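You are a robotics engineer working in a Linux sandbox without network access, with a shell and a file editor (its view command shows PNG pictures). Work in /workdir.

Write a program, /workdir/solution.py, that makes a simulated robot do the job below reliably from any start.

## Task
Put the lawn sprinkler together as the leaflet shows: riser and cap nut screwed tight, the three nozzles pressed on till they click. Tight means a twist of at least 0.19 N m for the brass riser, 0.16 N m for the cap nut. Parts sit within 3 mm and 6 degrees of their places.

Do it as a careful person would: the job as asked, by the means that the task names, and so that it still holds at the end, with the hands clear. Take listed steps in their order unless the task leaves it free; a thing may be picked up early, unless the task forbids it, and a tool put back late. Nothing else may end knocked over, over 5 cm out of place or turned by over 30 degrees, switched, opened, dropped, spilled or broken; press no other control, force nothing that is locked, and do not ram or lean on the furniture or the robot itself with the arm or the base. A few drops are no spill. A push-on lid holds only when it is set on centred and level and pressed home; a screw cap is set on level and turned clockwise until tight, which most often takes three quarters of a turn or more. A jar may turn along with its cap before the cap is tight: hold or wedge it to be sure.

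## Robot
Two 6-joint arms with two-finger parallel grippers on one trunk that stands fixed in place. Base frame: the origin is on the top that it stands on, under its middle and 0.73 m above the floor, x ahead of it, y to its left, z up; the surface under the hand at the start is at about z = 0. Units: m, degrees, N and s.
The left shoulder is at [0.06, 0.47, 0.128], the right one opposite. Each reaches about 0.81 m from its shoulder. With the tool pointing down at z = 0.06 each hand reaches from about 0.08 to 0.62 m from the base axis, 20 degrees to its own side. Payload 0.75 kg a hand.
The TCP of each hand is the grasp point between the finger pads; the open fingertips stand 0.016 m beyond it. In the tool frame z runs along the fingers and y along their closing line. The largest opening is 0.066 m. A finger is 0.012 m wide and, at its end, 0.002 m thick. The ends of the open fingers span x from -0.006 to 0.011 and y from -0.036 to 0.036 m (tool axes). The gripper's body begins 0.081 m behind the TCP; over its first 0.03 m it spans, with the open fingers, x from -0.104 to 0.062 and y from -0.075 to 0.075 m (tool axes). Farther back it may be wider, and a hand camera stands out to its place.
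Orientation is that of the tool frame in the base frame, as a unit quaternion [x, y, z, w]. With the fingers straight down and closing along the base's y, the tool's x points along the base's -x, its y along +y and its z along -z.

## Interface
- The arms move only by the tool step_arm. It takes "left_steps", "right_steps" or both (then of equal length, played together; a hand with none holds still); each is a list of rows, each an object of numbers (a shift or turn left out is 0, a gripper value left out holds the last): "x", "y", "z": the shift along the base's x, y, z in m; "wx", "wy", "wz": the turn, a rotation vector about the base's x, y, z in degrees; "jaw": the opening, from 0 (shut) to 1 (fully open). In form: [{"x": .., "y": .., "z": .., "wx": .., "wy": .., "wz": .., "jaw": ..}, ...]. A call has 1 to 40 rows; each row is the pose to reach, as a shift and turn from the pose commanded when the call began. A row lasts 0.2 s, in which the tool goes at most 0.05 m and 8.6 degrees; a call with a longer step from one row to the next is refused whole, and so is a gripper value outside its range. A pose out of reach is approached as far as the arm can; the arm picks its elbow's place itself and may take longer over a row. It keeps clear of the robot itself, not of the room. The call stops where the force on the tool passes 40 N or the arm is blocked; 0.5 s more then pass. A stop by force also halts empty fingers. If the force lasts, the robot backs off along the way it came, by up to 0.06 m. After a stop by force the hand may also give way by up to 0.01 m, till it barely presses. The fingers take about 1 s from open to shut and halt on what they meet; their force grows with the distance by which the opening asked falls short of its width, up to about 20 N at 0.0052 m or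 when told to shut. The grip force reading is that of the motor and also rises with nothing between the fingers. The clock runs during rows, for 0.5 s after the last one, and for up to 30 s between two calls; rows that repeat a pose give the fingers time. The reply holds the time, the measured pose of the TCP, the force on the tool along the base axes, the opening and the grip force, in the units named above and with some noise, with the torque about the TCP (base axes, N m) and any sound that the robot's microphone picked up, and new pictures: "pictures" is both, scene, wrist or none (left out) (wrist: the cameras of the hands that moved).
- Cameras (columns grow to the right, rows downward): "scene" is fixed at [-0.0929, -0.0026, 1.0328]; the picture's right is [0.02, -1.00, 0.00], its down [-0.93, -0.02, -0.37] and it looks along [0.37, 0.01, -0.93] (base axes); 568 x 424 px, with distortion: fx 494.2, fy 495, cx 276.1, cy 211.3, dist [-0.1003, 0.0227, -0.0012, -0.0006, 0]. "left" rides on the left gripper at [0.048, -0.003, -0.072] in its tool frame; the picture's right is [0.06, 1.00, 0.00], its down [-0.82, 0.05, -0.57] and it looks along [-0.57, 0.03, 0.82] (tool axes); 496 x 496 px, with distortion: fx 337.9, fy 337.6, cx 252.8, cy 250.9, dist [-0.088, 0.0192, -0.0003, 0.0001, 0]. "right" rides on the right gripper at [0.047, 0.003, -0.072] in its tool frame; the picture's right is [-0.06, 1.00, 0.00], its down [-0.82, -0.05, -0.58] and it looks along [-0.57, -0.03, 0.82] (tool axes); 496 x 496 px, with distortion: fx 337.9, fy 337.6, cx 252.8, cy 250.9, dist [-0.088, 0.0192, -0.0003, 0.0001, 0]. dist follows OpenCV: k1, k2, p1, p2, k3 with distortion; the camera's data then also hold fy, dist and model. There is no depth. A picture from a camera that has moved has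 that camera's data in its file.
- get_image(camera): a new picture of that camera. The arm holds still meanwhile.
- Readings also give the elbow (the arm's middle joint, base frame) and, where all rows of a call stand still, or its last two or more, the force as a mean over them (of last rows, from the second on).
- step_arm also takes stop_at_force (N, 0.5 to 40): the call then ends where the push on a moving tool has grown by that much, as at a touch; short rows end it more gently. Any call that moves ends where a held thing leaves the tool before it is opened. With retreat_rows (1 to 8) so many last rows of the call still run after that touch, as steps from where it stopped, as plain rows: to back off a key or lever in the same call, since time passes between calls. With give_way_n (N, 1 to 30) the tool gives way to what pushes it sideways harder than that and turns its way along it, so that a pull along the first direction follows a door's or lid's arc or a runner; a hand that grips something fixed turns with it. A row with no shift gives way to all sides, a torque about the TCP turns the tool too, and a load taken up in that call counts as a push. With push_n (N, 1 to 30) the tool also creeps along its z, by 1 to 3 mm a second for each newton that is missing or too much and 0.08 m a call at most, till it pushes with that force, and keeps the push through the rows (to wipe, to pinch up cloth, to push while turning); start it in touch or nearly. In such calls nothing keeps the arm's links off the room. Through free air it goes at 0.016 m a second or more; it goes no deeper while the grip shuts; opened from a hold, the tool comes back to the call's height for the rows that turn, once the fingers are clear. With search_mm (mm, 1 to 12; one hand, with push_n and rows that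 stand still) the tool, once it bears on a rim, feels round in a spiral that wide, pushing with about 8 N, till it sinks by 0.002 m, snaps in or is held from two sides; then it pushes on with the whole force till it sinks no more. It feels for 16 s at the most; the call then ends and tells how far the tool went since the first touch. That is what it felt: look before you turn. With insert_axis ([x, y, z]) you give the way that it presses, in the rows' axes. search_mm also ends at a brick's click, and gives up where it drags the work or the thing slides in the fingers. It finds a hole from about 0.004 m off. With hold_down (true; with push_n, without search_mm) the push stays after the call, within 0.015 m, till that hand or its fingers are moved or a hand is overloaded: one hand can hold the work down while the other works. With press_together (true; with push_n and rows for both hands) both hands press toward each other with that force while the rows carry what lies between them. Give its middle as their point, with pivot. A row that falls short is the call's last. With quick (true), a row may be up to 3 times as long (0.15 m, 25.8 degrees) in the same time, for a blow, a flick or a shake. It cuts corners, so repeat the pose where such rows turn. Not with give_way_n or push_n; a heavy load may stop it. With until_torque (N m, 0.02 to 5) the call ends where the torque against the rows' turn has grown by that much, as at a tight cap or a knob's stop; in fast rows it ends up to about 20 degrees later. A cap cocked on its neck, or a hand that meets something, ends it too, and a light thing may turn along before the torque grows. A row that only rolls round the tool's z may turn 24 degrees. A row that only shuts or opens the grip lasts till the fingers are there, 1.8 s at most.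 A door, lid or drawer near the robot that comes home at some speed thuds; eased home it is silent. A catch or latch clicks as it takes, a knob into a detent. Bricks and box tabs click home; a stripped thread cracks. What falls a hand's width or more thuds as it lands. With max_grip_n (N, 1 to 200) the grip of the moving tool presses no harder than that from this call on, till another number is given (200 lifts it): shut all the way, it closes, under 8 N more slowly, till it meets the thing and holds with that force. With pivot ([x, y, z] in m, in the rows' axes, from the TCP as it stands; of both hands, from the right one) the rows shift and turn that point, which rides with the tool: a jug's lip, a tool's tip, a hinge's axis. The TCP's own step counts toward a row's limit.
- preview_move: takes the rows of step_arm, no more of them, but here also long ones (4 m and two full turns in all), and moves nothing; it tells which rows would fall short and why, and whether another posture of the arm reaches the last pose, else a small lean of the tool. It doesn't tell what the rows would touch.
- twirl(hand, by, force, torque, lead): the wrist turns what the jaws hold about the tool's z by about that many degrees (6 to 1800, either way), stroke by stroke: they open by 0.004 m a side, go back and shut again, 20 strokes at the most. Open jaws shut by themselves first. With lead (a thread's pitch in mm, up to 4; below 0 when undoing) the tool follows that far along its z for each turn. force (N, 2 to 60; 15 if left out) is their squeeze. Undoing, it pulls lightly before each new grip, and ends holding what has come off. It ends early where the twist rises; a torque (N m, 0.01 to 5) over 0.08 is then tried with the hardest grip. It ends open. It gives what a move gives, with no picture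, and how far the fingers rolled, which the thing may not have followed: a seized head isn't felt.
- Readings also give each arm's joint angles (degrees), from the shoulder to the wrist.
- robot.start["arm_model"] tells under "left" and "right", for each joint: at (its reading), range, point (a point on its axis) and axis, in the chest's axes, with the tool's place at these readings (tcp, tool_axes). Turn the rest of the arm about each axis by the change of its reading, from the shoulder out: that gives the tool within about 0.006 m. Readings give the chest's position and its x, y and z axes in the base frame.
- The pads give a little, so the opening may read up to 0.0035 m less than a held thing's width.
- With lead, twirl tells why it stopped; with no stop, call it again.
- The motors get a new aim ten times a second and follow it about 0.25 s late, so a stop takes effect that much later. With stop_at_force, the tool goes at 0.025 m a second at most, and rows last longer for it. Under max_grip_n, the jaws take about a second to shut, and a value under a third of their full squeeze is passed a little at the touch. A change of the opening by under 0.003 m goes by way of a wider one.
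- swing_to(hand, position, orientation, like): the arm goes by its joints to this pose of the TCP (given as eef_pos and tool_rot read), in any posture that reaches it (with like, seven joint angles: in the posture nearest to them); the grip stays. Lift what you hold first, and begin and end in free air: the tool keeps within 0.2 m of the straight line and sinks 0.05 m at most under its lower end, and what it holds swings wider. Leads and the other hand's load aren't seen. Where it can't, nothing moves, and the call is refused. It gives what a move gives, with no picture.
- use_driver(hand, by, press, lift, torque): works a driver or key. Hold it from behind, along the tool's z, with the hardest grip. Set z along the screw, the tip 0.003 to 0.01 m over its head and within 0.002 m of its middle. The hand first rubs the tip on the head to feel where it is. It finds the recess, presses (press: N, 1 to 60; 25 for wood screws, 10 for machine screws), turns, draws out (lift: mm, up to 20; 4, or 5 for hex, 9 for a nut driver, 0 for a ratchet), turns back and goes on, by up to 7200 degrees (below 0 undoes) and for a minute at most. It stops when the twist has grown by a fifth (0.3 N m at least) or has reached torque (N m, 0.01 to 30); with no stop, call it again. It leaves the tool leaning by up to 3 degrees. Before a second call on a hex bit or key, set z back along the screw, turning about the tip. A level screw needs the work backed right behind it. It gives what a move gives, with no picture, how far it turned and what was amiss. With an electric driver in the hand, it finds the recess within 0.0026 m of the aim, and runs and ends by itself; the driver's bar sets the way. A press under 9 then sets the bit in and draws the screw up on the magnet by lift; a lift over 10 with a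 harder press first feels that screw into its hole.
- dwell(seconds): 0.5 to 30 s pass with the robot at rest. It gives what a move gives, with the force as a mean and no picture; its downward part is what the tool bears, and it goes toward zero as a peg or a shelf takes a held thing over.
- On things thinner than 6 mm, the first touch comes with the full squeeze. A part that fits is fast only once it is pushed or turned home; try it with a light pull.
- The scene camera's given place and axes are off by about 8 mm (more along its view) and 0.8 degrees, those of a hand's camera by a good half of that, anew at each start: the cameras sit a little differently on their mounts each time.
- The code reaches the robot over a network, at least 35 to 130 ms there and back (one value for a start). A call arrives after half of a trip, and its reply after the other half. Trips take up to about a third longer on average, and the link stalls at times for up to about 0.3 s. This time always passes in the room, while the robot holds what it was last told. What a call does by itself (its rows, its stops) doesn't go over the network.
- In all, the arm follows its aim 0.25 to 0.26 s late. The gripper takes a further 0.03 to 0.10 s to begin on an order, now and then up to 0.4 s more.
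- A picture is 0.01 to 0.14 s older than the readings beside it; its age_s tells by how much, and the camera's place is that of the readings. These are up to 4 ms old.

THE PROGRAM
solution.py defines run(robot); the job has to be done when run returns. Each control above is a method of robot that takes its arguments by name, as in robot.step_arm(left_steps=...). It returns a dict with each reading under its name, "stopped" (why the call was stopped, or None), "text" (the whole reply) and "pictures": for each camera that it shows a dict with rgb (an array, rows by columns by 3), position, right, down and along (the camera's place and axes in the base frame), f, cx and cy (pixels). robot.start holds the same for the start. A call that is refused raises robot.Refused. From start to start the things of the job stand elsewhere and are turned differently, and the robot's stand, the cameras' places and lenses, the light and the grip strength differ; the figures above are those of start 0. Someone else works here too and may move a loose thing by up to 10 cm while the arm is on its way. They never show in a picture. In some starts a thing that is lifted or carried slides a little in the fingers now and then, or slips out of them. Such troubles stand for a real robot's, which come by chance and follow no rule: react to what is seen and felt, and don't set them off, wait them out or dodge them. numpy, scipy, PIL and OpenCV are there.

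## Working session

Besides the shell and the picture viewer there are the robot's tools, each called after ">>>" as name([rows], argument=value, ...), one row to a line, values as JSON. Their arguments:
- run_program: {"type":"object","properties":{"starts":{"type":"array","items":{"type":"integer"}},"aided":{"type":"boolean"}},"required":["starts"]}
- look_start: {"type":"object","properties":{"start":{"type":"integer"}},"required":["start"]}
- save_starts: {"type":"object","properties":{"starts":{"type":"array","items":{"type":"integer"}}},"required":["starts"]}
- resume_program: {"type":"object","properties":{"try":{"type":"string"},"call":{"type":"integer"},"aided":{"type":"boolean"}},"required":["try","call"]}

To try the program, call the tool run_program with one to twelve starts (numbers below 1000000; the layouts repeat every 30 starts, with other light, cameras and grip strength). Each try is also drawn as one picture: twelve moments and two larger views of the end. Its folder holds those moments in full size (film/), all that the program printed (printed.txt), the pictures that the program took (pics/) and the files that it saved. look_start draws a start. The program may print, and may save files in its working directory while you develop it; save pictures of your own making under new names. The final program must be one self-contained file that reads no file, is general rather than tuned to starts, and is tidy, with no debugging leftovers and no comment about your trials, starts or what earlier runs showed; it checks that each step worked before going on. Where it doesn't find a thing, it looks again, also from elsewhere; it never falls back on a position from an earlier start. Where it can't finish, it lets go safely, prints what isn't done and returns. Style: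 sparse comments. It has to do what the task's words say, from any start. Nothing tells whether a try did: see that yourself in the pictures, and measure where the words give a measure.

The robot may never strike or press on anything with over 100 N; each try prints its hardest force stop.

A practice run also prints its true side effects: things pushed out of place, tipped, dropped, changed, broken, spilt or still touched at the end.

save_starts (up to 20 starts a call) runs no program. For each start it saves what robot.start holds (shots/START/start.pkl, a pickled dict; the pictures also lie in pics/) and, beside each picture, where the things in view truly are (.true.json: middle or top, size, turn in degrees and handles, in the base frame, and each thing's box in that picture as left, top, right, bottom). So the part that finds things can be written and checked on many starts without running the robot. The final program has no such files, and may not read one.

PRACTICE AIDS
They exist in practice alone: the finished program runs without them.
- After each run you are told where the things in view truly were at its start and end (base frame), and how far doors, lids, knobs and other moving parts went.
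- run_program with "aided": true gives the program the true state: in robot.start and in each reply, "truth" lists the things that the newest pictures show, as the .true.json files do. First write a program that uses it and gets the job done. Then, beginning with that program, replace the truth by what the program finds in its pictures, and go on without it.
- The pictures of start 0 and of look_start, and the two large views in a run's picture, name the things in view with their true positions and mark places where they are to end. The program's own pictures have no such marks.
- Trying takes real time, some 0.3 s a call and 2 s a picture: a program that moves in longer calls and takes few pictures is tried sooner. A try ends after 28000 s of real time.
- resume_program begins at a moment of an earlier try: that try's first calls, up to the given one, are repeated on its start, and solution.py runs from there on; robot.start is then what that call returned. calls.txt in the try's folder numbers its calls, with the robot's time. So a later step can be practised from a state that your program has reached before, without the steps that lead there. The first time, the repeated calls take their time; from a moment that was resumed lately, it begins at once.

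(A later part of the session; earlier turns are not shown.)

```bash
cd /workdir && cat src/60_hands.py src/70_survey.py
```

```text
# ---------------------------------------------------------------- handling

SPINS = range(-180, 180, 15)
SIGHT_LINE = unit(np.array([-0.33, 0, 0.94]))


class Hands:
    """Moves the two arms about the bench, one at a time, and picks parts up and puts them down.

    load: the part in the active hand. hold: its pose in that hand's tool frame.
    """

    def __init__(self, robot):
        self.arms = [Arm(robot, side) for side in SHOULDER]
        self.bench = Bench()
        self.out = list(self.arms)
        self.load = self.hold = None

    def travel(self, arm, goal, width=None):
        for other in self.arms:
            if other is not arm:
                self.park(other)
        q = arm.solve(goal, -4)
        if q is None:
            raise Failure('a pose is out of reach')
        self.out = [arm]
        self.follow(arm, q, width)

    def follow(self, arm, q, width):
        if not arm.synchronised:
            arm.synchronise()
        points = hand_points(max(arm.width, width or 0))
        if self.load:
            points = np.vstack([points, apply(self.hold, self.load.points[::3])])
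        if arm.play(self.bench.route(arm, q, points, 0.06 if self.load else 0.11), width):
            raise Failure('the arm was ' + arm.reply['stopped'])

    def park(self, arm):
        if arm in self.out:
            self.follow(arm, arm.solve(pose(SHOULDER[arm.side] + [0.24, 0, 0.14], DOWN), -15), JAW)
            self.out.remove(arm)

    def viewpoint(self, arm, point, distance, spin=0, least_lean=0):
        """A clear tool pose from which the camera sees the point ahead of the fingertips, or None."""
        heading, columns = bearing(point - arm.base), self.bench.obstacles()
        for lean in range(least_lean, 50, 5):
            R = leaning(-lean, heading) @ rot(z=spin) @ DOWN
            T = pose(point - R @ (arm.mount[:3, 3] + SIGHT_LINE * distance), R)
            if arm.solve(T, 4) is not None and self.bench.clearance(apply(T, hand_points(JAW)), columns, 0.015) > 0.012:
                return T
        return None

    def look_at(self, arm, point, distance, spin=0, least_lean=0):
        T = self.viewpoint(arm, point, distance, spin, least_lean)
        if T is None:
            return None
        self.travel(arm, T, JAW)
        return arm.look()

    def pick_costs(self, arm, thing, grip):
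        """How awkward it is to take the thing with this grip, for each spin about the thing's axis."""
        points, columns = hand_points(opening(thing.part)), self.bench.obstacles([thing])
        lowest = apply(thing.pose, thing.part.points)[:, 2].min()
        resting = raised(thing.pose, np.clip(BOARD * (lowest > BOARD / 2) - lowest, -0.005, 0.005))
        costs = np.full(len(SPINS), np.inf)
        for i, spin in enumerate(SPINS):
            T = spun(resting, spin) @ grip
            if tilt(-T[:3, 2]) < 62 and abs(T[2, 1]) < 0.45:
                poses = [T, backed(T, 0.02), backed(T), raised(T, 0.03)]
                costs[i] = self.bench.cost(arm, poses, points, columns) + 6 * abs(T[2, 1])
        return costs

    def holds(self, arm):
        return abs(arm.width - self.load.width + 0.0015) < 0.0035

    def inspect(self, arm, view):
        """Measures how the load sits in the fingers; it may have slid or swivelled between the pads."""
        if not self.holds(arm):
            raise Failure(f'the {self.load.name} is not in the fingers')
        pinch, axis = apply(self.hold, UP * self.load.band.mean()), self.hold[:3, 2]
        square, fits = pose(R=turning(axis, axis * [1, 0, 1])) @ pose(-pinch) @ self.hold, []
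        near = [(0, 0, 0), (6, 0, 0), (-6, 0, 0), (13, 0, 0), (-13, 0, 0), (0, 0, 4), (0, 0, -3), (8, 0, 4), (-8, 0, 4),
                (0, 4, 0), (0, -4, 0)]
        far = [(swivel, x, z) for swivel in range(-90, 91, 15) for x, z in ((0, 0), (0, 6), (5, 3), (-5, 3))]
        for changes in (near, far):
            for swivel, x, z in changes:
                guess = view.tool @ pose(pinch * [1, 0, 1] + [x * MM, 0, z * MM], rot(y=swivel)) @ square
                share, T = fit([view], self.load, guess, (1.5, 0.4, 1, 0.5, 3, 0.5 if self.load.round else 2),
                               fine=(10, 6, 4, 2.5, 2), axes=view.tool[:3, :3], held=True)
                fits.append((share + 0.04 * (not fits) - abs(swivel) / 600, T))
            share, T = best(fits)
            if share > 0.5:
                break
        self.note('held', view, self.load, T, share, view.tool @ self.hold)
        self.hold = inv(view.tool) @ T
        return T

    def measure(self, thing, view):
        """Brings the thing's pose up to date from close by. Forgets the thing if it is no longer there."""
        lean = 0.5 if tilt(thing.pose[:3, 2]) < 3 else 3
        doubt = (6, 6, 1.5, lean, lean, 3 if lean > 1 or not thing.part.round else 0.5)
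        share, T = best(fit([view], thing.part, thing.pose, doubt, rough, fine)
                        for rough, fine in (((), (8, 5, 3, 2)), ((), (22, 14, 8, 5, 3, 2)), ((30, 15, 8), (8, 5, 3, 2))))
        self.note('loose', view, thing.part, T, share, thing.pose)
        if share < 0.4:
            self.bench.loose.remove(thing)
            raise Failure(f'the {thing.part.name} is not where it was')
        thing.pose = T

    def take(self, arm, thing, grip):
        self.travel(arm, backed(thing.pose @ grip), opening(thing.part))
        for _ in range(2):
            before = thing.middle
            self.measure(thing, arm.look())
            goal = thing.pose @ grip
            if norm(thing.middle - before) < 0.008:
                break
            self.travel(arm, backed(goal))
        self.bench.loose.remove(thing)
        arm.approach(goal, UP * TIP, -goal[:3, 2], side=1.0, tries=2)
        self.log('at grasp', arm.miss(goal, UP * TIP) * [1e3, 1e3, 1e3, 1, 1, 1])
        self.load, self.hold = thing.part, inv(arm.tool()) @ thing.pose
        arm.grip(0)
        self.log('gripped', arm.width, arm.reply[arm.side + '_grip_force'])
        if not self.holds(arm):
            raise Failure(f'the fingers missed the {thing.part.name}')

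    def rise(self, arm, height, way=UP, **options):
        """Lifts the hand by this much, or as far as the arm reaches."""
        T = arm.tool()
        for part in (1, 0.8, 0.6, 0.4, 0.2):
            goal = pose(way * height * part) @ T
            if arm.solve(goal) is not None:
                return arm.line(goal, **options)
        return None

    def release(self, arm, clear=0.04):
        part, self.load = self.load, None
        arm.relax()
        arm.grip(opening(part))
        self.rise(arm, clear, -arm.tool()[:3, 2])


# ---------------------------------------------------------------- finding things

STATIONS = [[(0.42, 0.13), (0.45, 0.36), (0.2, 0.28), (0.17, 0.05)],
            [(0.5, 0.0), (0.52, 0.3), (0.33, 0.42), (0.3, 0.15), (0.08, 0.15), (0.15, 0.45), (0.45, 0.6)]]


class Survey(Hands):
    """Calibrates the arms on the sprinkler's foot and finds the loose parts."""

    @property
    def foot(self):
        return self.bench.fitted[0].pose[:3, 3]

    def seek_foot(self, view, expected=None):
        """The best fit of the foot anywhere in this view, with the arm not yet calibrated."""
        points = [point for point, size, _ in view.blobs('green') if 0.09 < size < 0.25]
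        points += [] if expected is None else [expected]
        return best([(0.0, None)] + [fit([view], FOOT, pose([*point[:2], BOARD]), (30, 30, 30, 6, 6, 1),
                                         (60, 40, 20, 10), (8, 5, 3, 2, 2)) for point in points])

    def find_foot(self):
        for x, y in [(0.35, 0.0), *STATIONS[0], *STATIONS[1]]:
            for arm in self.arms:
                view = self.look_at(arm, np.array([x, y * np.sign(arm.base[1]), 0]), 0.36)
                share, T = self.seek_foot(view) if view else (0, None)
                if share > 0.4:
                    return np.array([*T[:2, 3], BOARD])
        raise Failure('the foot was not found')

    def set_bench(self, foot):
        self.bench.centre = foot
        self.bench.fitted = [Thing(FOOT, pose(foot)), Thing(CONNECTOR, pose(foot + [0.072, 0, 0.012], rot(y=90)))]
        for arm in self.arms:
            arm.elbow_room = max(0.04, 0.175 + foot[1] * np.sign(arm.base[1]))

    def prepare(self):
        ring = np.array([rot(z=angle)[:, 0] for angle in range(30, 331, 5)]) * 0.105
        for _ in range(3):
            foot, sightings, tips, misfit = self.find_foot(), [], {}, np.inf
            for arm in self.arms:
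                self.set_bench(foot)
                views, greys = [], []
                for spin, lean, distance in ((0, 30, 0.27), (-85, 0, 0.25), (0, 0, 0.25), (85, 0, 0.25)):
                    view = self.look_at(arm, foot + UP * 0.015, distance, spin, lean)
                    share, T = self.seek_foot(view, foot) if view else (0, None)
                    if share > 0.4:
                        self.note('cal', view, FOOT, T, share, pose(foot))
                        views.append(view)
                        sightings.append((arm, view.q, inv(view.camera) @ T))
                        board = apply(T, ring)
                        greys.append(sample(view.log, view.pixels(board[view.shows(board)])[None])[0])
                if len(views) < 2:
                    break
                grey = np.nanmedian(np.vstack(greys), 0)
                arm.cast, tips[arm] = grey - grey.mean(), find_fingers(views)
                foot, misfit = calibrate(self.arms, sightings, tips, foot)
                self.log('calibrated', foot * 1e3, misfit, arm.errors * np.r_[[1] * 6, [1e3] * 3, 1, 1, 1, [1e3] * 3])
            if len(tips) == 2 and misfit < 8:
                return self.set_bench(foot)
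        raise Failure('the arms could not be calibrated')

    def sight(self, view):
        """Measures where the foot stands now, and moves all that is fitted on it along."""
        if self.load:
            view.hidden = view.hidden | view.silhouette(self.load, view.tool @ self.hold, 6)
        unmasked = view.hidden
        for thing in self.bench.fitted[2:]:
            if thing.part is not SCREEN:
                view.hidden = view.hidden | view.silhouette(thing.part, thing.pose, 5)
        level = pose([*self.foot[:2], BOARD])
        share, T = fit([view], FOOT, level, (3, 3, 1, 0.15, 0.15, 1), (12,), (6, 3, 2, 2))
        if share < 0.45:
            rough = self.seek_foot(view, self.foot)[1]
            if rough is not None:
                level = pose([*rough[:2, 3], BOARD])
                share, T = best([(share, T), fit([view], FOOT, level, (8, 8, 1, 0.15, 0.15, 1), (24, 12), (6, 3, 2, 2))])
        self.note('foot', view, FOOT, T, share, pose(self.foot))
        view.hidden = unmasked
        if share < 0.25:
            raise Failure('the foot is not where it was')
        shift = pose(T[:3, 3] - self.foot)
        for thing in self.bench.fitted:
            thing.pose = shift @ thing.pose

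    def stereo(self, arm, point, distance, turn):
        """Two tool poses that show the point from different sides, or None."""
        options = []
        for spin, lean in ((-60, 0), (60, 0), (0, 0), (0, 25), (-110, 0), (110, 0), (-60, 20), (60, 20))[::-1 if turn else 1]:
            T = self.viewpoint(arm, point, distance, spin, lean)
            if T is not None:
                ray = (T @ arm.mount)[:3, 3] - point
                between = point + ray * np.linspace(0.1, 1, 12)[:, None]
                options.append((T, ray, (between[:, 2] < self.bench.furniture(between, 0.006)).any()))
        pairs = [(min(tilt(a[1], b[1]), 30) - 15 * (int(a[2]) + int(b[2])), (a[0], b[0]))
                 for i, a in enumerate(options) for b in options[i + 1:] if tilt(a[1], b[1]) > 12]
        return best(pairs)[1] if pairs else None

    def examine(self, arm, point, kinds, turn=0):
        """Looks closely at a place, and notes the thing that lies there if it is of one of these kinds."""
        poses = self.stereo(arm, point, 0.26 if ROTOR in kinds[:1] else 0.19, turn)
        if poses is None:
            return
        views = []
        for T in sorted(poses, key=lambda T: abs(arm.solve(T) - arm.q).max()):
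            self.travel(arm, T, JAW)
            views.append(arm.look())
        score, T, part = best((*recognise(views, part, point, self.bench.things), part) for part in kinds)
        self.note('examined', views[-1], part, T, score)
        thing = Thing(part, T)
        if score > 1.27 and all(norm(thing.middle - other.middle) > 0.014 for other in self.bench.things):
            self.bench.loose.append(thing)

    def candidates(self, views, kinds):
        """Places where these views may show one of these kinds, the likeliest first: (belief, point, kinds)."""
        found = []
        for view in views:
            for colour in {part.colour for part in kinds}:
                for point, size, outline in view.blobs(colour, self.bench.things):
                    long, short = sorted(cv2.minAreaRect(outline)[1], reverse=True)
                    likeness = {part: 1 - abs(np.log(size / part.width / 1.05)) / 0.55 for part in kinds if part.colour == colour}
                    if (max(likeness.values()) > 0 and long < 2.6 * short and -0.05 < point[0] < self.bench.centre[0] + 0.28
                            and norm(point - view.eye) < 0.6 and self.bench.furniture(point, -0.012) < 0.07):
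                        found.append((point, likeness))
        groups = []
        for point, likeness in sorted(found, key=lambda item: -max(item[1].values())):
            group = next((g for g in groups if norm(g[1] - point) < 0.025 and g[2][0] in likeness), None)
            if group:
                group[0] += max(likeness.values()) / 2
            else:
                order = sorted((part for part in likeness if likeness[part] > -0.3), key=lambda part: -likeness[part])
                groups.append([max(likeness.values()), point, order])
        return sorted(groups, key=lambda group: -group[0])

    def missing(self, wanted):
        left = list(wanted)
        for thing in self.bench.loose:
            if thing.part in left:
                left.remove(thing.part)
        return left

    def scan(self, arm, points, wanted, turn):
        """Looks at these points from above, then closely at whatever might be a missing part."""
        views = [self.look_at(arm, point, 0.36, 50 * turn) or self.look_at(arm, point, 0.3) for point in points]
        views, tried = [view for view in views if view], []
        for _ in range(12):
            options = [(point, kinds) for _, point, kinds in self.candidates(views, set(self.missing(wanted)))
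                       if norm(point - arm.base) < 0.68 and all(norm(point - other) > 0.02 for other in tried)]
            if not options:
                return
            tried.append(options[0][0])
            self.examine(arm, *options[0], turn)

    def survey(self, wanted, hint=None):
        """Searches the bench till the wanted parts are all known, or all of it has been seen from two sides."""
        rounds = [(arm, [np.array([x, y * np.sign(arm.base[1]), 0]) for x, y in stations], turn)
                  for turn, stations in enumerate(STATIONS) for arm in self.arms[::-1]]
        if hint is not None:
            rounds.insert(0, (min(self.arms, key=lambda arm: norm(arm.base - hint) - 0.1 * (arm in self.out)), [hint], 0))
        for arm, points, turn in rounds:
            if self.missing(wanted):
                self.scan(arm, points, wanted, turn)
```

```bash
cd /workdir && cat src/75_plan.py src/80_job.py
```

```text
# ---------------------------------------------------------------- planning

HOVER = 0.03


class Step:
    """A part's way home. The heights are those of its lower end, given in mm over the foot's and kept from the seat.

    top: what it must pass over. entry: where the fit gets close. inside: below this it is in. aim: for the hand.
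    """

    def __init__(self, part, seat, top, entry, inside, aim, torque=0):
        self.part, self.seat, self.torque = part, seat * MM, torque
        self.top, self.entry, self.inside, self.aim = (np.array([top, entry, inside, aim]) - seat) * MM


STEPS = [Step(SCREEN, 26, 43.5, 43.5, 33, 25.5), Step(RISER, 31.6, 52.6, 43.5, 40.5, 35.5, torque=0.19),
         Step(BUSH, 61.6, 110.6, 100, 80, 61), Step(ROTOR, 73.4, 110.6, 100, 85, 73),
         Step(NUT, 99.8, 110.6, 110.6, 112, 107.5, torque=0.16), *[Step(NOZZLE, 86.1, 95.4, 95.4, 88.6, 80)] * 3]


def cheapest(options):
    return min([(np.inf, None), *options], key=lambda option: option[0])


class Planner(Survey):
    """Chooses hands, grips and resting places.

    bare: the spigots that have no nozzle yet. setbacks: how often the present step has gone wrong.
    """

    def __init__(self, robot):
        super().__init__(robot)
        self.bare, self.setbacks = [0, 1, 2], 0

    @property
    def rotor(self):
        return self.bench.fitted[5]

    def targets(self, step):
        return list(self.bare) if step.part is NOZZLE else [0]

    def place(self, step, target):
        out = self.rotor.pose[:3, :3] @ SPIGOTS[target] if step.part is NOZZLE else 0
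        return pose(self.foot + UP * step.seat + out)

    def put_costs(self, arm, step, target, hold):
        """How awkward it is to fit a part that is held like this, for each spin about the part's axis."""
        points, columns = hand_points(opening(step.part)), self.bench.obstacles()
        poses = [spun(self.place(step, target), spin) @ inv(hold) for spin in SPINS]
        return np.array([self.bench.cost(arm, [raised(T, max(step.aim, 0) + 0.008), raised(T, step.top + HOVER)],
                                         points, columns) for T in poses])

    def endings(self, step):
        """The ways to fit a part: arm, grip, and the cost for each spin with which the part may be taken."""
        found = []
        for arm in self.arms:
            for lean in (0, 10, 20, 30):
                grip = grip_frame(step.part, lean)
                costs = np.min([self.put_costs(arm, step, target, inv(grip)) for target in self.targets(step)], 0)
                costs = costs.min() if step.part.round else np.tile(costs.reshape(3, -1).min(0), 3)
                if np.isfinite(costs).any():
                    found.append((arm, grip, costs + lean / 10 * (1 + self.setbacks)))
        return found

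    def best_pick(self, thing, ways):
        """The cheapest of these ways to take the thing: cost, and (arm, thing, grip)."""
        options = []
        for arm, grip, further in ways:
            costs = self.pick_costs(arm, thing, grip) + further
            options.append((costs.min(), (arm, thing, pose(R=rot(z=SPINS[costs.argmin()])) @ grip)))
        return cheapest(options)

    def spots(self, arm, thing, endings):
        """A few free places in this arm's reach, each with the cost of fitting an upright part from there."""
        def stretch(arm, spot):
            return 25 * max(0, abs(norm((spot - arm.base)[:2]) - 0.42) - 0.06)

        def guess(spot, room):
            onward = min(stretch(taker, spot) + np.min(costs) for taker, _, costs in endings)
            return stretch(arm, spot) + onward + 60 * max(0, 0.07 - room) + 2 * norm(spot - thing.middle)

        found = []
        radius = norm(thing.part.points[:, :2], axis=1).max()
        for spot, _ in sorted(self.bench.free_spots(radius, [thing]), key=lambda item: guess(*item))[:40]:
            if len(found) < 5 and all(norm(spot - other) > 0.035 for _, other in found):
                cost = self.best_pick(Thing(thing.part, pose(spot)), endings)[0]
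                found += [(cost, spot)] * int(cost < np.inf)
        return found

    def best_rest(self, arm, part, hold, spots, limit=np.inf):
        """The cheapest way to set a held part down: cost, and the tool's pose.

        A part that cannot be stood up yet is laid down so that the next grip can stand it up.
        """
        def left(angle):
            return tilt(rot(y=angle) @ DOWN @ hold[:3, 2])

        def penalty(angle):
            return abs(angle) / 30 + (left(angle) / 8 if left(angle) < 27 else 12 + abs(left(angle) - 100) / 6)

        def regrip(spot, heading):
            lying = pose(spot, leaning(110, heading)) @ pose(UP * -part.band.mean())
            lying = Thing(part, raised(lying, spot[2] - apply(lying, part.points)[:, 2].min()))
            return self.best_pick(lying, [(arm, grip_frame(part, lean), 0) for lean in (-60, 70)])[0]

        points, columns, found = hand_points(opening(part)), self.bench.obstacles(), (limit, None)
        for angle in sorted(np.arange(-60, 61, 5), key=penalty):
            resting = pose(R=rot(y=angle) @ DOWN)
            resting = pose(-apply(resting @ hold, UP * part.band.mean())) @ resting
            resting = raised(resting, -apply(resting @ hold, part.points)[:, 2].min())
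            for further, spot in spots:
                for spin in SPINS:
                    T, cost = spun(pose(spot), spin) @ resting, further + penalty(angle)
                    if cost < found[0] - 0.3:
                        cost += self.bench.cost(arm, [T, backed(T), raised(T, HOVER)], points, columns)
                        if left(angle) >= 27 and cost < found[0]:
                            cost += regrip(spot, bearing((T @ hold)[:3, 2]))
                        found = cheapest([found, (cost, T)])
        return found

    def best_shift(self, thing, endings, limit):
        """The cheapest way to move the thing to where it is easier to fit: cost, and (arm, thing, grip)."""
        found = (limit, None)
        for arm in self.arms:
            leans = range(-120, 121, 10) if thing.part.round else range(-30, 31, 10)
            picks = [(lean, *self.best_pick(thing, [(arm, grip_frame(thing.part, lean), 0)])) for lean in leans]
            picks = sorted((pick for pick in picks if pick[1] < found[0]), key=lambda pick: abs(pick[0]))
            spots = self.spots(arm, thing, endings) if picks else []
            for _, cost, way in picks:
                rest, T = self.best_rest(arm, thing.part, inv(way[2]), spots, found[0] - cost)
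                if T is not None:
                    found = (cost + rest, way)
        return found

    def plan(self, step):
        """How to take a part for this step next, and whether it can then go straight to its place."""
        things = [thing for thing in self.bench.loose if thing.part is step.part]
        if not things:
            raise Failure(f'no {step.part.name} was found')
        endings = self.endings(step)
        if not endings:
            raise Failure(f'the place of the {step.part.name} is out of reach')
        for self.bench.squeeze in np.arange(0, 0.04, 0.005):
            cost, way = cheapest(self.best_pick(thing, endings) for thing in things)
            shift = cheapest(self.best_shift(thing, endings, cost - 4) for thing in things)[1] if cost > 5 else None
            if shift or way:
                self.log('plan', step.part.name, cost, 'shift' if shift else 'direct', (shift or way)[0].side, tilt(-(shift or way)[2][:3, 2]), 'squeeze', self.bench.squeeze)
                return shift or way, shift is None
        self.bench.squeeze = 0.0
        self.bench.loose.remove(things[0])
        raise Failure(f'the fingers cannot get at the {step.part.name}')


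# ---------------------------------------------------------------- the job

STROKE = 135
RETRY_OFFSETS = np.array([[0, 0, 0], [0, 0, 0], [-1, 0, 0], [1, 0, 0], [0, 1, 0], [0, -1, 0]]) * 0.7 * MM


class Job(Planner):
    """Fits the parts in their order.

    caught: the load is on its place and must not be lifted. clicked: the spigot on which a nozzle has just clicked.
    hint: where to look first for a lost part.
    """

    def __init__(self, robot):
        super().__init__(robot)
        self.done, self.caught, self.clicked, self.hint = 0, False, None, None

    def about_axis(self, angle):
        return spun(pose(self.foot), angle) @ pose(-self.foot)

    def note_turn(self, target, point):
        """Turns the rotor and what is on it till this spigot is in line with the point."""
        turn = self.about_axis(bearing(point - self.foot) - bearing(self.rotor.pose[:3, :3] @ SPIGOTS[target]))
        for thing in self.bench.fitted[5:]:
            thing.pose = turn @ thing.pose

    def find_spigot(self, view, target):
        view.hidden = view.hidden | view.silhouette(self.load, view.tool @ self.hold, 3)
        expected = self.rotor.pose @ pose(SPIGOTS[target])
        for span in (7.5, 25):
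            share, T = best(fit([view], SPIGOT, self.about_axis(angle) @ expected, (1.5, 1.5, 0.4, 0.3, 0.3, 1))
                            for angle in np.arange(-span, span + 1, 2.5))
            if share > 0.48:
                break
        self.note('spigot', view, SPIGOT, T, share, expected)
        if share < 0.42:
            raise Failure('a spigot is not where it was')
        self.note_turn(target, T[:3, 3])
        return T[:3, 3]

    def overview(self):
        """Looks at the whole sprinkler and brings its place and the rotor's turn up to date."""
        for arm in sorted(self.arms, key=lambda arm: norm(arm.base - self.foot) - 0.15 * (arm in self.out)):
            height = 0.09 if self.done > 3 else 0.05
            view = self.look_at(arm, self.foot + UP * height, 0.22, (0, 60, -60)[self.setbacks % 3], 10)
            if view:
                break
        else:
            raise Failure('the sprinkler is out of sight')
        self.sight(view)
        if self.done > 3:
            share, T = best(fit([view], ROTOR, spun(self.rotor.pose, angle), (0.7, 0.7, 0.5, 0.3, 0.3, 4), fine=(8, 5, 3, 2))
                            for angle in range(-60, 60, 4))
            self.note('rotor', view, ROTOR, T, share, self.rotor.pose)
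            taken, red = [k for k in range(3) if k not in self.bare], view.colour('red')

            def redness(T):
                return sum(red[view.silhouette(NOZZLE, T @ pose(SPIGOTS[k] + UP * 0.0127))].sum() for k in taken)

            self.note_turn(0, apply(max((spun(T, angle) for angle in (0, 120, -120)), key=redness), SPIGOTS[0]))
        return view

    def perch(self, step, target, view):
        """The part's pose if the view shows it on its place or a little over it."""
        place, part = self.place(step, target), step.part
        guesses = [raised(place, height) for height in np.arange(0, step.top + 0.002, 0.004)]
        if part in (ROTOR, NOZZLE):
            guesses = [self.about_axis(angle) @ T for T in guesses[::1 if part.round else 2] for angle in (0, 3, -3, 6, -6)]
        colour, fits = view.colour(part.colour), []
        for guess in guesses:
            share, T = fit([view], part, guess, (0.7, 0.7, 2, 0.7, 0.7, 3), fine=(7, 4, 2.5, 2))
            fits.append((share - 1.5 * (T[2, 3] - place[2, 3]), T))
        share, T = best(fits)
        shown = view.silhouette(part, T) & ~view.hidden
        coloured = colour[shown].mean() if shown.any() else 0
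        self.note('perch', view, part, T, share, place)
        self.log('coloured', coloured)
        return T if share > 0.42 and (coloured > 0.3 or part is BUSH) else None

    def confirm(self, step, view):
        """Whether this step's part sits on its place. One that is only perched there counts as loose again."""
        del self.bench.fitted[self.done + 2:]
        for target in [self.clicked] if self.clicked is not None else self.targets(step):
            place, T = self.place(step, target), self.perch(step, target, view)
            if T is None:
                continue
            thing, height = Thing(step.part, T), T[2, 3] - place[2, 3]
            self.bench.loose = [other for other in self.bench.loose if norm(other.middle - thing.middle) > 0.015]
            if step.part is NOZZLE:
                self.note_turn(target, T[:3, 3])
                home, place = target == self.clicked, self.place(step, target)
            else:
                home = tilt(T[:3, 2]) < 4 and height < (step.inside if step.torque else 0.0028)
            if home:
                thing.pose = upright(T, place[:3, 3] + UP * max(height, 0) * bool(step.torque))
            (self.bench.fitted if home else self.bench.loose).append(thing)
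            return home
        return False

    def lift(self, arm, thing, grip):
        self.hint = thing.middle
        try:
            self.take(arm, thing, grip)
        finally:
            self.bench.squeeze = 0.0
        if self.rise(arm, HOVER):
            raise Failure('the arm was ' + arm.reply['stopped'])
        self.inspect(arm, arm.look())

    def set_down(self, arm, step):
        """Puts the load on a free spot and looks how it came to rest."""
        part = self.load
        spots = self.spots(arm, Thing(part, arm.tool() @ self.hold), self.endings(step))
        for _ in range(3):
            cost, T = self.best_rest(arm, part, self.hold, spots)
            if T is None:
                raise Failure(f'there is no room for the {part.name}')
            self.log('rest', cost, T[:3, 3], tilt(-T[:3, 2]), tilt((T @ self.hold)[:3, 2]))
            planned = T @ self.hold
            self.travel(arm, raised(T, HOVER))
            self.inspect(arm, arm.look())
            if tilt(planned[:3, 2], (T @ self.hold)[:3, 2]) < 6:
                break
        T = raised(T, apply(planned, part.points)[:, 2].min() - apply(T @ self.hold, part.points)[:, 2].min())
        arm.approach(raised(T, 0.004), self.hold[:3, 3], side=3, tries=1)
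        arm.sink(raised(T, -0.001), self.hold[:3, 3], give=0.003)
        self.hint = Thing(part, T @ self.hold).middle
        self.release(arm)
        self.examine(arm, self.hint, [part])

    def carry(self, arm, step):
        """Brings the load over the place that suits the way it is held, and returns that target."""
        options = [(cost, (target, spin)) for target in self.targets(step)
                   for cost, spin in zip(self.put_costs(arm, step, target, self.hold), SPINS)
                   if step.part.round or spin % 120 == 0]
        choice = cheapest(options)[1]
        if choice is None or tilt(-self.hold[:3, 2]) > 42:
            raise Failure(f'the {step.part.name} has shifted in the fingers')
        target, spin = choice
        self.travel(arm, raised(spun(self.place(step, target), spin), step.top + HOVER) @ inv(self.hold))
        return target

    def take_aim(self, arm, step, target):
        """The tool's pose at which the load would be seated, from a new picture of both."""
        view = arm.look()
        T = self.inspect(arm, view)
        if step.part is NOZZLE:
            return upright(T, self.find_spigot(view, target) + UP * 0.0127) @ inv(self.hold)
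        self.sight(view)
        T = upright(T, self.place(step, target)[:3, 3])
        return (T if step.part.round else spun(T, -wrap(bearing(T[:3, 0]), 120))) @ inv(self.hold)

    def seat(self, arm, step):
        """Lowers the load onto its place till it is in, and returns the target that it is on."""
        target = self.carry(arm, step)
        for offset in RETRY_OFFSETS:
            for height, side, tries in ((step.top + 0.016, 2.5, 1), (step.entry + 0.005, 0.6, 3)):
                goal, tip = self.take_aim(arm, step, target), self.hold[:3, 3]
                goal = pose(rot(z=arm.q[0]) @ offset) @ goal
                miss = arm.miss(goal, tip)
                if norm(miss[:2]) > 0.02 or norm(miss[3:]) > 15 or arm.solve(raised(goal, height), -2) is None:
                    target = self.carry(arm, step)
                    break
                arm.approach(raised(goal, height), tip, side=side, tries=tries)
            else:
                arm.heard.clear()
                arm.sink(raised(goal, step.aim), tip)
                T = self.inspect(arm, arm.look())
                off = T[:3, 3] - apply(goal, tip)
                self.log('SEAT', step.part.name, off * 1e3, 'inside', step.inside * 1e3, 'tilt', tilt(T[:3, 2]))
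                inside = off[2] < step.inside and norm(off[:2]) < 0.006 and tilt(T[:3, 2]) < (4 if step.torque else 9)
                if arm.clicked or inside and (step.part is not NUT or arm.resists()):
                    self.caught = True
                    return target
                self.rise(arm, step.top + HOVER - off[2])
        raise Failure(f'the {step.part.name} would not go on')

    def press(self, arm, step, target):
        """Presses the nozzle on till it clicks, then takes back the turn that this gave the rotor."""
        for _ in range(8):
            if arm.clicked or arm.push(0.003, self.hold[:3, 3]):
                break
        arm.relax()
        if not arm.clicked:
            raise Failure('the nozzle did not click')
        self.clicked = target
        T = self.inspect(arm, arm.look())
        turn = -wrap(bearing(T[:3, 3] - self.foot), 120)
        self.log('rotor turned', -turn)
        goal = self.about_axis(turn) @ raised(arm.tool(), self.place(step, target)[2, 3] - T[2, 3])
        if 1.5 < abs(turn) < 20 and arm.solve(goal) is not None:
            arm.line(goal, touching=True)
        self.note_turn(target, apply(arm.tool(), self.hold[:3, 3]))

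    def put(self, step):
        """Brings a part to its place and lets go of it there. Returns a view of the result."""
        for _ in range(5):
            self.survey([later.part for later in STEPS[self.done:]], self.hint)
            (arm, thing, grip), direct = self.plan(step)
            self.lift(arm, thing, grip)
            if direct:
                break
            self.set_down(arm, step)
        else:
            raise Failure(f'the {step.part.name} could not be taken in the right way')
        target = self.seat(arm, step)
        if step.part is NOZZLE:
            self.press(arm, step, target)
        self.bench.fitted.append(Thing(step.part, arm.tool() @ self.hold))
        self.release(arm, max(BACK_OFF, step.top + 0.012))
        view = arm.look()
        if step.part is not NOZZLE:
            self.sight(view)
        return view

    def stroke(self, arm, step):
        """Turns the gripped part as far as the wrist goes; tells whether it came tight."""
        for _ in range(4):
            if arm.aim[5] > STROKE - 5 or not arm.roll(STROKE - arm.aim[5], 6, until_torque=0.12):
                break
            for _ in range(16):
                twist = arm.twist()
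                self.log('twist', twist, arm.q[5], arm.lag[5])
                if twist > step.torque + 0.14:
                    break
                arm.roll(1.5)
            if twist > step.torque + 0.08:
                return True
        return False

    def screw(self, step):
        """Screws the seated part down, stroke by stroke, till it is tight on its seat."""
        def over(arm, roll):
            T = raised(self.bench.fitted[-1].pose, 0.0015) @ grip_frame(step.part, 0, centred=True)
            q = arm.solve(T, -30)
            return T if q is None else spun(T, roll - q[5])

        def cost(arm):
            poses = [over(arm, 0), raised(over(arm, 0), 0.02)]
            return self.bench.cost(arm, poses, hand_points(JAW), self.bench.obstacles(self.bench.fitted)) - (arm in self.out)

        arm, tight = min(self.arms, key=cost), False
        starts = [raised(over(arm, -STROKE), height) for height in (0.04, 0.033, 0.026)]
        self.travel(arm, next((T for T in starts if arm.solve(T) is not None), starts[-1]), opening(step.part))
        for _ in range(18):
            view = arm.look()
            self.sight(view)
            if not self.confirm(step, view):
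                raise Failure(f'the {step.part.name} is not on its thread')
            if tight and self.bench.fitted[-1].pose[2, 3] < self.place(step, 0)[2, 3] + 0.003:
                return self.rise(arm, BACK_OFF)
            arm.roll(-STROKE - arm.aim[5], 22)
            arm.approach(over(arm, -STROKE), UP * TIP)
            arm.grip(0)
            if abs(arm.width - step.part.width) > 0.005:
                raise Failure(f'the fingers missed the {step.part.name}')
            tight = self.stroke(arm, step)
            arm.relax()
            arm.grip(opening(step.part))
        raise Failure(f'the {step.part.name} did not come tight')

    def recover(self, step):
        """Empties the hand: lets go of a load that is on its place, and sets any other down."""
        arm = self.out[0]
        arm.relax()
        arm.rest(rows=4)
        if self.load and not self.holds(arm):
            self.hint = arm.tool()[:3, 3] * [1, 1, 0]
        elif self.load and not self.caught:
            try:
                return self.set_down(arm, step)
            except Failure as trouble:
                print('While setting a part down:', trouble)
                if self.load and self.holds(arm):
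                    return None
        self.load = None
        arm.grip(max(arm.width, opening(step.part)))
        return self.rise(arm, BACK_OFF, -arm.tool()[:3, 2])

    def install(self, step):
        self.clicked = None
        for self.setbacks in range(9):
            try:
                if self.setbacks:
                    self.recover(step)
                self.caught = False
                if self.load:
                    continue
                if not (self.setbacks and self.confirm(step, self.overview())):
                    if self.clicked is not None and self.setbacks < 4:
                        continue
                    self.clicked = None
                    if not self.confirm(step, self.put(step)):
                        raise Failure(f'the {step.part.name} is not seen on its place')
                if step.torque:
                    self.screw(step)
                if step.part is NOZZLE:
                    self.bare.remove(self.clicked)
                self.done += 1
                return
            except (Failure, self.arms[0].robot.Refused) as trouble:
                print(f'Setback with the {step.part.name}:', trouble)
                self.log('SETBACK', step.part.name, trouble)
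        raise Failure(f'the {step.part.name} could not be fitted')

    def leave(self):
        """Lets go of whatever is still held, low over the bench, and takes the hands away."""
        if self.load:
            self.recover(STEPS[self.done])
        if self.load:
            arm = self.out[0]
            drop = apply(arm.tool() @ self.hold, self.load.points)[:, 2].min()
            arm.sink(raised(arm.tool(), -drop), self.hold[:3, 3])
            self.release(arm)
        for arm in self.arms:
            self.park(arm)


def run(robot):
    job = Job(robot)
    try:
        job.prepare()
        for step in STEPS:
            job.install(step)
            job.checkpoint()
    except (Failure, robot.Refused) as trouble:
        print('Stopped:', trouble)
    try:
        job.leave()
    except (Failure, robot.Refused) as trouble:
        print('The hands could not be taken clear:', trouble)
    left = [step.part.name for step in STEPS[job.done:]]
    print('Not fitted: ' + ', '.join(left) if left else 'The sprinkler is assembled.')
```

```bash
cd /workdir && grep -v "step left\| cal " runs/023_start330/out.txt | grep -n "nut\|pull\|heard\|SETBACK" | cut -c1-220 | head -70
```

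```text
6:[46 95s] examined cap nut share 1.56 pos [ 456.37 -280.01    8.61] tilt 6.2 moved  TRUE [0.457, -0.284] 0.012 t0 y177
106:[336 502s] plan cap nut 2.0915 direct right 20.0 squeeze 0.0
107:[339 511s] loose cap nut share 0.87 pos [ 455.41 -278.84    9.14] tilt 1.4 moved [-0.96  1.17  0.53 -2.49  4.13  0.01] TRUE [0.457, -0.284] 0.012 t0 y177
110:[346 518s] held cap nut share 0.70 pos [ 455.94 -278.95   39.66] tilt 0.8 moved [-1.72 -0.77 -0.11 -0.71  1.   -0.01] TRUE [0.457, -0.284] 0.042 t0 y174
111:[348 521s] held cap nut share 0.78 pos [351.85  35.66 149.04] tilt 1.0 moved [-0.57 -0.75  1.09 -0.5   0.34 -0.  ] TRUE [0.359, 0.034] 0.149 t1 y-157
113:[352 525s] held cap nut share 0.72 pos [357.22  33.12 139.16] tilt 1.0 moved [ 0.24  0.37 -0.17  0.41 -0.4   0.  ] TRUE [0.364, 0.031] 0.139 t0 y-157
115:[363 534s] held cap nut share 0.75 pos [355.62  33.3  120.79] tilt 0.8 moved [-0.75 -1.27  0.56 -0.72  0.45 -0.  ] TRUE [0.363, 0.032] 0.121 t0 y-157
116:[363 534s] SEAT cap nut [-0.08 -0.37  8.95] inside 12.2 tilt 0.816
117:[364 535s] pull 0.001 [4.9, 8.1, -4.4]
118:[367 538s]    text: heard: thud
120:[369 540s] perch cap nut share 0.27 pos [356.46  33.57 124.69] tilt 0.1 moved [ 0.47  0.01 12.91  0.06 -0.03 -0.  ] TRUE [0.385, 0.128] 0.012 t0 y-146
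122:[369 540s] SETBACK cap nut the cap nut is not seen on its place
125:[375 548s] perch cap nut share 0.20 pos [356.5   33.49 123.43] tilt 0.1 moved [ 0.06  0.18 12.43 -0.06  0.08 -0.  ] TRUE [0.385, 0.128] 0.012 t0 y-146
127:[398 590s] examined cap nut share 1.58 pos [377.86 129.61  11.28] tilt 0.0 moved  TRUE [0.385, 0.128] 0.012 t0 y-146
128:[398 590s] plan cap nut 2.3138 direct left 0.0 squeeze 0.0
129:[400 597s] loose cap nut share 0.70 pos [378.47 130.11  11.95] tilt 0.1 moved [ 0.61  0.5   0.66 -0.13  0.   -0.  ] TRUE [0.385, 0.128] 0.012 t0 y-146
132:[410 606s] held cap nut share 0.73 pos [378.04 129.32  38.89] tilt 1.5 moved [-0.3   0.73  0.11 -1.22  0.61  0.01] TRUE [0.385, 0.127] 0.038 t1 y-146
133:[412 610s] held cap nut share 0.90 pos [356.09  34.73 152.88] tilt 1.4 moved [-0.37  0.78  0.65  1.    0.56  0.01] TRUE [0.363, 0.032] 0.152 t2 y-96
135:[416 614s] held cap nut share 0.84 pos [356.15  34.51 138.25] tilt 0.6 moved [-0.1   0.17  0.19  0.35  0.12  0.  ] TRUE [0.363, 0.032] 0.137 t0 y-96
137:[428 624s] held cap nut share 0.90 pos [356.35  34.47 120.94] tilt 0.6 moved [-0.1   0.11 -0.18  0.35  0.25  0.  ] TRUE [0.363, 0.032] 0.121 t0 y-96
138:[428 624s] SEAT cap nut [0.12 0.17 8.82] inside 12.2 tilt 0.6426
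139:[429 625s] pull 0.0009 [-15.3, 23.6, -26.1]
140:[432 628s]    text: heard: thud
142:[434 630s] perch cap nut share 0.44 pos [355.02  35.7  109.94] tilt 0.1 moved [-0.5   1.27 -1.93 -0.09  0.02  0.  ] TRUE [0.382, -0.074] 0.012 t0 y-96
145:[436 636s] perch cap nut share 0.27 pos [356.03  33.73 122.56] tilt 0.0 moved [ 0.06 -0.13 10.54 -0.02  0.03  0.  ] TRUE [0.382, -0.074] 0.012 t0 y-96
147:[436 636s] SETBACK cap nut the cap nut is not on its thread
150:[442 648s] perch cap nut share 0.20 pos [355.47  34.23 114.8 ] tilt 0.0 moved [-0.15  0.13  3.19  0.01 -0.01  0.  ] TRUE [0.382, -0.074] 0.012 t0 y-96
152:[457 678s] examined cap nut share 1.55 pos [377.07 -72.54  11.28] tilt 0.0 moved  TRUE [0.382, -0.074] 0.012 t0 y-96
153:[457 678s] plan cap nut 6.3389 shift right 10.0 squeeze 0.0
154:[459 684s] loose cap nut share 0.71 pos [376.39 -71.95  10.49] tilt 0.1 moved [-0.68  0.59 -0.79  0.1   0.   -0.  ] TRUE [0.382, -0.074] 0.012 t0 y-96
157:[469 693s] held cap nut share 0.69 pos [377.19 -72.11  40.87] tilt 1.9 moved [ 1.42 -2.24  1.44  1.56 -0.16  0.02] TRUE [0.382, -0.074] 0.041 t0 y-96
159:[471 700s] held cap nut share 0.75 pos [167.6  -17.79  29.95] tilt 6.4 moved [ 0.62  0.41 -3.03 -1.39  2.41 -0.  ] TRUE [0.175, -0.017] 0.03 t5 y-164
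160:[482 716s] examined cap nut share 1.67 pos [171.67 -19.95  -0.23] tilt 0.0 moved  TRUE [0.178, -0.02] 0.0 t0 y-163
161:[482 716s] plan cap nut 0.0196 direct left 0.0 squeeze 0.0
162:[485 727s] loose cap nut share 0.62 pos [171.42 -17.23  -0.59] tilt 0.0 moved [-0.25  2.71 -0.36 -0.02  0.02  0.  ] TRUE [0.178, -0.02] 0.0 t0 y-163
165:[493 735s] held cap nut share 0.77 pos [171.46 -16.38  27.16] tilt 0.7 moved [ 0.6   0.19 -0.13 -0.54 -0.14  0.  ] TRUE [0.178, -0.019] 0.028 t0 y-163
166:[495 738s] held cap nut share 0.82 pos [355.83  36.03 152.54] tilt 1.0 moved [-0.18  0.51  0.45  0.69  0.23  0.  ] TRUE [0.363, 0.033] 0.152 t1 y-152
168:[499 742s] held cap nut share 0.77 pos [355.15  34.7  139.63] tilt 0.3 moved [-0.16  0.17  0.35 -0.36 -0.02 -0.  ] TRUE [0.362, 0.032] 0.139 t0 y-152
170:[515 756s] held cap nut share 0.93 pos [355.55  34.6  121.31] tilt 0.7 moved [-0.22  0.38 -0.13  1.09  0.6   0.01] TRUE [0.363, 0.032] 0.121 t0 y-153
171:[515 756s] SEAT cap nut [0.06 0.12 9.33] inside 12.2 tilt 0.6543
172:[516 757s] pull 0.0109 [3.5, -5.0, -4.4]
173:[519 760s] held cap nut share 0.75 pos [356.37  32.36 163.42] tilt 1.3 moved [ 0.28 -0.48 -1.24 -0.66 -0.39 -0.01] TRUE [0.363, 0.03] 0.163 t1 y-153
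175:[522 762s] held cap nut share 0.88 pos [354.17  35.48 139.41] tilt 0.1 moved [ 0.02 -0.02  0.23 -0.88 -0.49 -0.  ] TRUE [0.361, 0.033] 0.139 t1 y-153
177:[540 778s] held cap nut share 0.86 pos [355.19  34.91 121.35] tilt 0.3 moved [-0.22  0.4   0.33  0.74  0.31  0.  ] TRUE [0.362, 0.032] 0.121 t0 y-153
178:[540 778s] SEAT cap nut [-0.   -0.    9.26] inside 12.2 tilt 0.3338
179:[541 779s] pull 0.0028 [4.5, -3.8, -6.4]
181:[546 784s] perch cap nut share 0.80 pos [354.94  34.88 121.5 ] tilt 0.1 moved [-0.09  0.01  9.63 -0.03  0.05 -0.  ] TRUE [0.362, 0.032] 0.121 t0 y-153
184:[548 790s] perch cap nut share 0.82 pos [355.12  33.1  122.22] tilt 0.4 moved [-0.09 -1.12 10.17  0.36 -0.11  0.  ] TRUE [0.362, 0.032] 0.121 t0 y-153
187:[560 810s] perch cap nut share 0.93 pos [356.12  33.98 119.67] tilt 0.0 moved [ 0.16 -0.47  7.58  0.02  0.02  0.  ] TRUE [0.362, 0.032] 0.12 t0 y-62
190:[572 836s] perch cap nut share 0.85 pos [356.13  33.95 118.59] tilt 0.1 moved [ 0.21 -0.51  6.34 -0.   -0.13 -0.  ] TRUE [0.362, 0.032] 0.118 t0 y29
193:[580 857s] perch cap nut share 0.85 pos [356.05  33.96 117.58] tilt 0.2 moved [ 0.31 -0.39  5.27  0.14 -0.13  0.  ] TRUE [0.362, 0.032] 0.117 t0 y119
195:[595 873s] SETBACK cap nut row 30 steps farther than a row can; nothing moved
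198:[601 884s] perch cap nut share 0.89 pos [355.13  34.2  115.92] tilt 0.2 moved [ 0.23 -0.46  4.44  0.15  0.03 -0.  ] TRUE [0.362, 0.032] 0.117 t0 y119
201:[603 890s] perch cap nut share 0.84 pos [355.42  33.09 118.28] tilt 0.2 moved [-0.09 -0.96  6.51 -0.16 -0.18  0.  ] TRUE [0.362, 0.032] 0.117 t0 y119
204:[616 912s] perch cap nut share 0.89 pos [356.19  34.26 116.56] tilt 0.3 moved [ 0.38 -0.46  4.31  0.07 -0.25 -0.  ] TRUE [0.362, 0.032] 0.116 t0 y-152
207:[625 932s] perch cap nut share 0.86 pos [356.04  34.1  115.31] tilt 0.2 moved [ 0.3  -0.44  3.07  0.01  0.18 -0.  ] TRUE [0.362, 0.032] 0.115 t0 y-61
210:[633 950s] perch cap nut share 0.89 pos [356.13  33.99 114.17] tilt 0.1 moved [ 0.09 -0.3   1.79  0.03  0.07  0.  ] TRUE [0.362, 0.032] 0.114 t0 y30
213:[641 969s] perch cap nut share 0.90 pos [356.11  34.15 113.16] tilt 0.2 moved [ 0.26 -0.51  0.84 -0.03  0.16 -0.  ] TRUE [0.362, 0.032] 0.113 t0 y121
222:[668 1008s] perch cap nut share 0.90 pos [356.15  34.28 111.93] tilt 0.0 moved [ 0.21 -0.49 -0.34 -0.05  0.02 -0.  ] TRUE [0.362, 0.032] 0.112 t0 y-146
234:[698 1047s]    text: heard: snap
253:[734 1089s]    text: heard: snap
278:[796 1181s]    text: heard: snap
```

```bash
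cd /workdir && for s in 307 316; do echo == $s; grep -v "step left\| cal " runs/023_start$s/out.txt | grep "SEAT\|pull\|heard\|SETBACK\|CHECK\|plan\|rotor turned" | cut -c1-160; done
```

```text
== 307
[69 135s] plan grit screen 0.0092 direct right 0.0 squeeze 0.0
[98 166s] SEAT grit screen [-1.93 -2.29 15.97] inside 7.0 tilt 15.3385
[118 183s] SEAT grit screen [1.13 1.   1.77] inside 7.0 tilt 0.02
[122 188s] CHECKPOINT 1
[122 188s] plan brass riser 2.0169 direct right 0.0 squeeze 0.0
[148 215s] SEAT brass riser [0.67 0.86 8.8 ] inside 8.9 tilt 11.6126
[166 231s] SEAT brass riser [ 1.78  2.01 11.74] inside 8.9 tilt 3.8143
[191 252s] SEAT brass riser [-0.45 -0.19  5.01] inside 8.9 tilt 0.6901
[250 370s] CHECKPOINT 2
[250 370s] plan bearing bush 0.02 direct right 0.0 squeeze 0.0
[287 406s] SEAT bearing bush [ 0.18  0.97 -0.04] inside 18.4 tilt 2.2629
[291 411s] CHECKPOINT 3
[291 411s] plan rotor 3.7486 direct left 30.0 squeeze 0.0
[325 448s] SEAT rotor [ 0.14 -0.73 -0.25] inside 11.6 tilt 2.0966
[329 452s] CHECKPOINT 4
[329 452s] plan cap nut 0.0067 direct right 0.0 squeeze 0.0
[354 483s] SEAT cap nut [ 0.14 -0.01  8.97] inside 12.2 tilt 0.5988
[355 484s] pull 0.0002 [4.3, 7.7, -5.7]
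[516 716s] CHECKPOINT 5
[516 716s] plan nozzle 2.0076 direct right 0.0 squeeze 0.0
[548 751s]    text: heard: snap
[550 753s] SEAT nozzle [ 0.59  0.27 -3.94] inside 2.5 tilt 1.4787
[552 754s] rotor turned -0.9488
[556 759s] CHECKPOINT 6
[556 759s] plan nozzle 2.4162 direct right 0.0 squeeze 0.0
[593 796s]    text: heard: snap
[595 797s] SEAT nozzle [ 1.36  1.07 -3.65] inside 2.5 tilt 1.065
[597 799s] rotor turned -1.6692
[602 804s] CHECKPOINT 7
[602 804s] plan nozzle 5.3297 direct right 20.0 squeeze 0.0
[627 836s] SEAT nozzle [ 0.63  4.43 -0.33] inside 2.5 tilt 0.7806
[630 838s]    text: heard: snap
[632 840s] rotor turned 5.2137
[637 845s] CHECKPOINT 8
== 316
[71 146s] plan grit screen 0.0072 direct right 0.0 squeeze 0.0
[74 153s] SETBACK grit screen the grit screen is not where it was
[86 174s] plan grit screen 0.0069 direct right 0.0 squeeze 0.0
[116 204s] SEAT grit screen [0.7  0.66 0.1 ] inside 7.0 tilt 0.1502
[120 208s] CHECKPOINT 1
[120 208s] plan brass riser 9.2555 direct right 30.0 squeeze 0.005
[151 241s] SEAT brass riser [ 2.82  2.01 12.21] inside 8.9 tilt 0.357
[169 256s] SEAT brass riser [-0.55 -0.38  5.05] inside 8.9 tilt 0.1637
[240 382s] CHECKPOINT 2
[240 382s] plan bearing bush 3.2586 direct right 20.0 squeeze 0.0
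[271 417s] SEAT bearing bush [-0.33  0.24 27.  ] inside 18.4 tilt 11.5521
[294 437s] SEAT bearing bush [ 0.03  0.5  -0.57] inside 18.4 tilt 0.7054
[298 441s] CHECKPOINT 3
[298 441s] plan rotor 3.1195 direct left 30.0 squeeze 0.0
[325 472s] SEAT rotor [-0.29  0.54  3.06] inside 11.6 tilt 4.7341
[329 477s] CHECKPOINT 4
[329 477s] plan cap nut 0.0058 direct right 0.0 squeeze 0.0
[354 506s] SEAT cap nut [-0.32 -0.08  9.01] inside 12.2 tilt 0.8877
[355 507s] pull 0.001 [2.8, 2.3, -6.7]
[471 733s] CHECKPOINT 5
[471 733s] plan nozzle 2.0066 direct right 0.0 squeeze 0.0
[496 760s]    text: heard: snap
[497 761s] SEAT nozzle [-0.2   0.33 -3.81] inside 2.5 tilt 0.7546
[499 762s] rotor turned -1.633
[504 767s] CHECKPOINT 6
[504 767s] plan nozzle 2.0907 direct right 0.0 squeeze 0.0
[527 792s] SEAT nozzle [1.78 1.74 6.26] inside 2.5 tilt 1.1642
[540 804s]    text: heard: snap
[542 805s] SEAT nozzle [ 0.59  1.63 -2.87] inside 2.5 tilt 2.1237
[544 807s] rotor turned -7.8488
[549 812s] CHECKPOINT 7
[549 812s] plan nozzle 3.0932 direct right 10.0 squeeze 0.0
[582 846s] SEAT nozzle [ 0.2   2.9  -2.26] inside 2.5 tilt 2.5486
[583 847s]    text: heard: snap
[585 848s] rotor turned 1.6684
[590 853s] CHECKPOINT 8
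```

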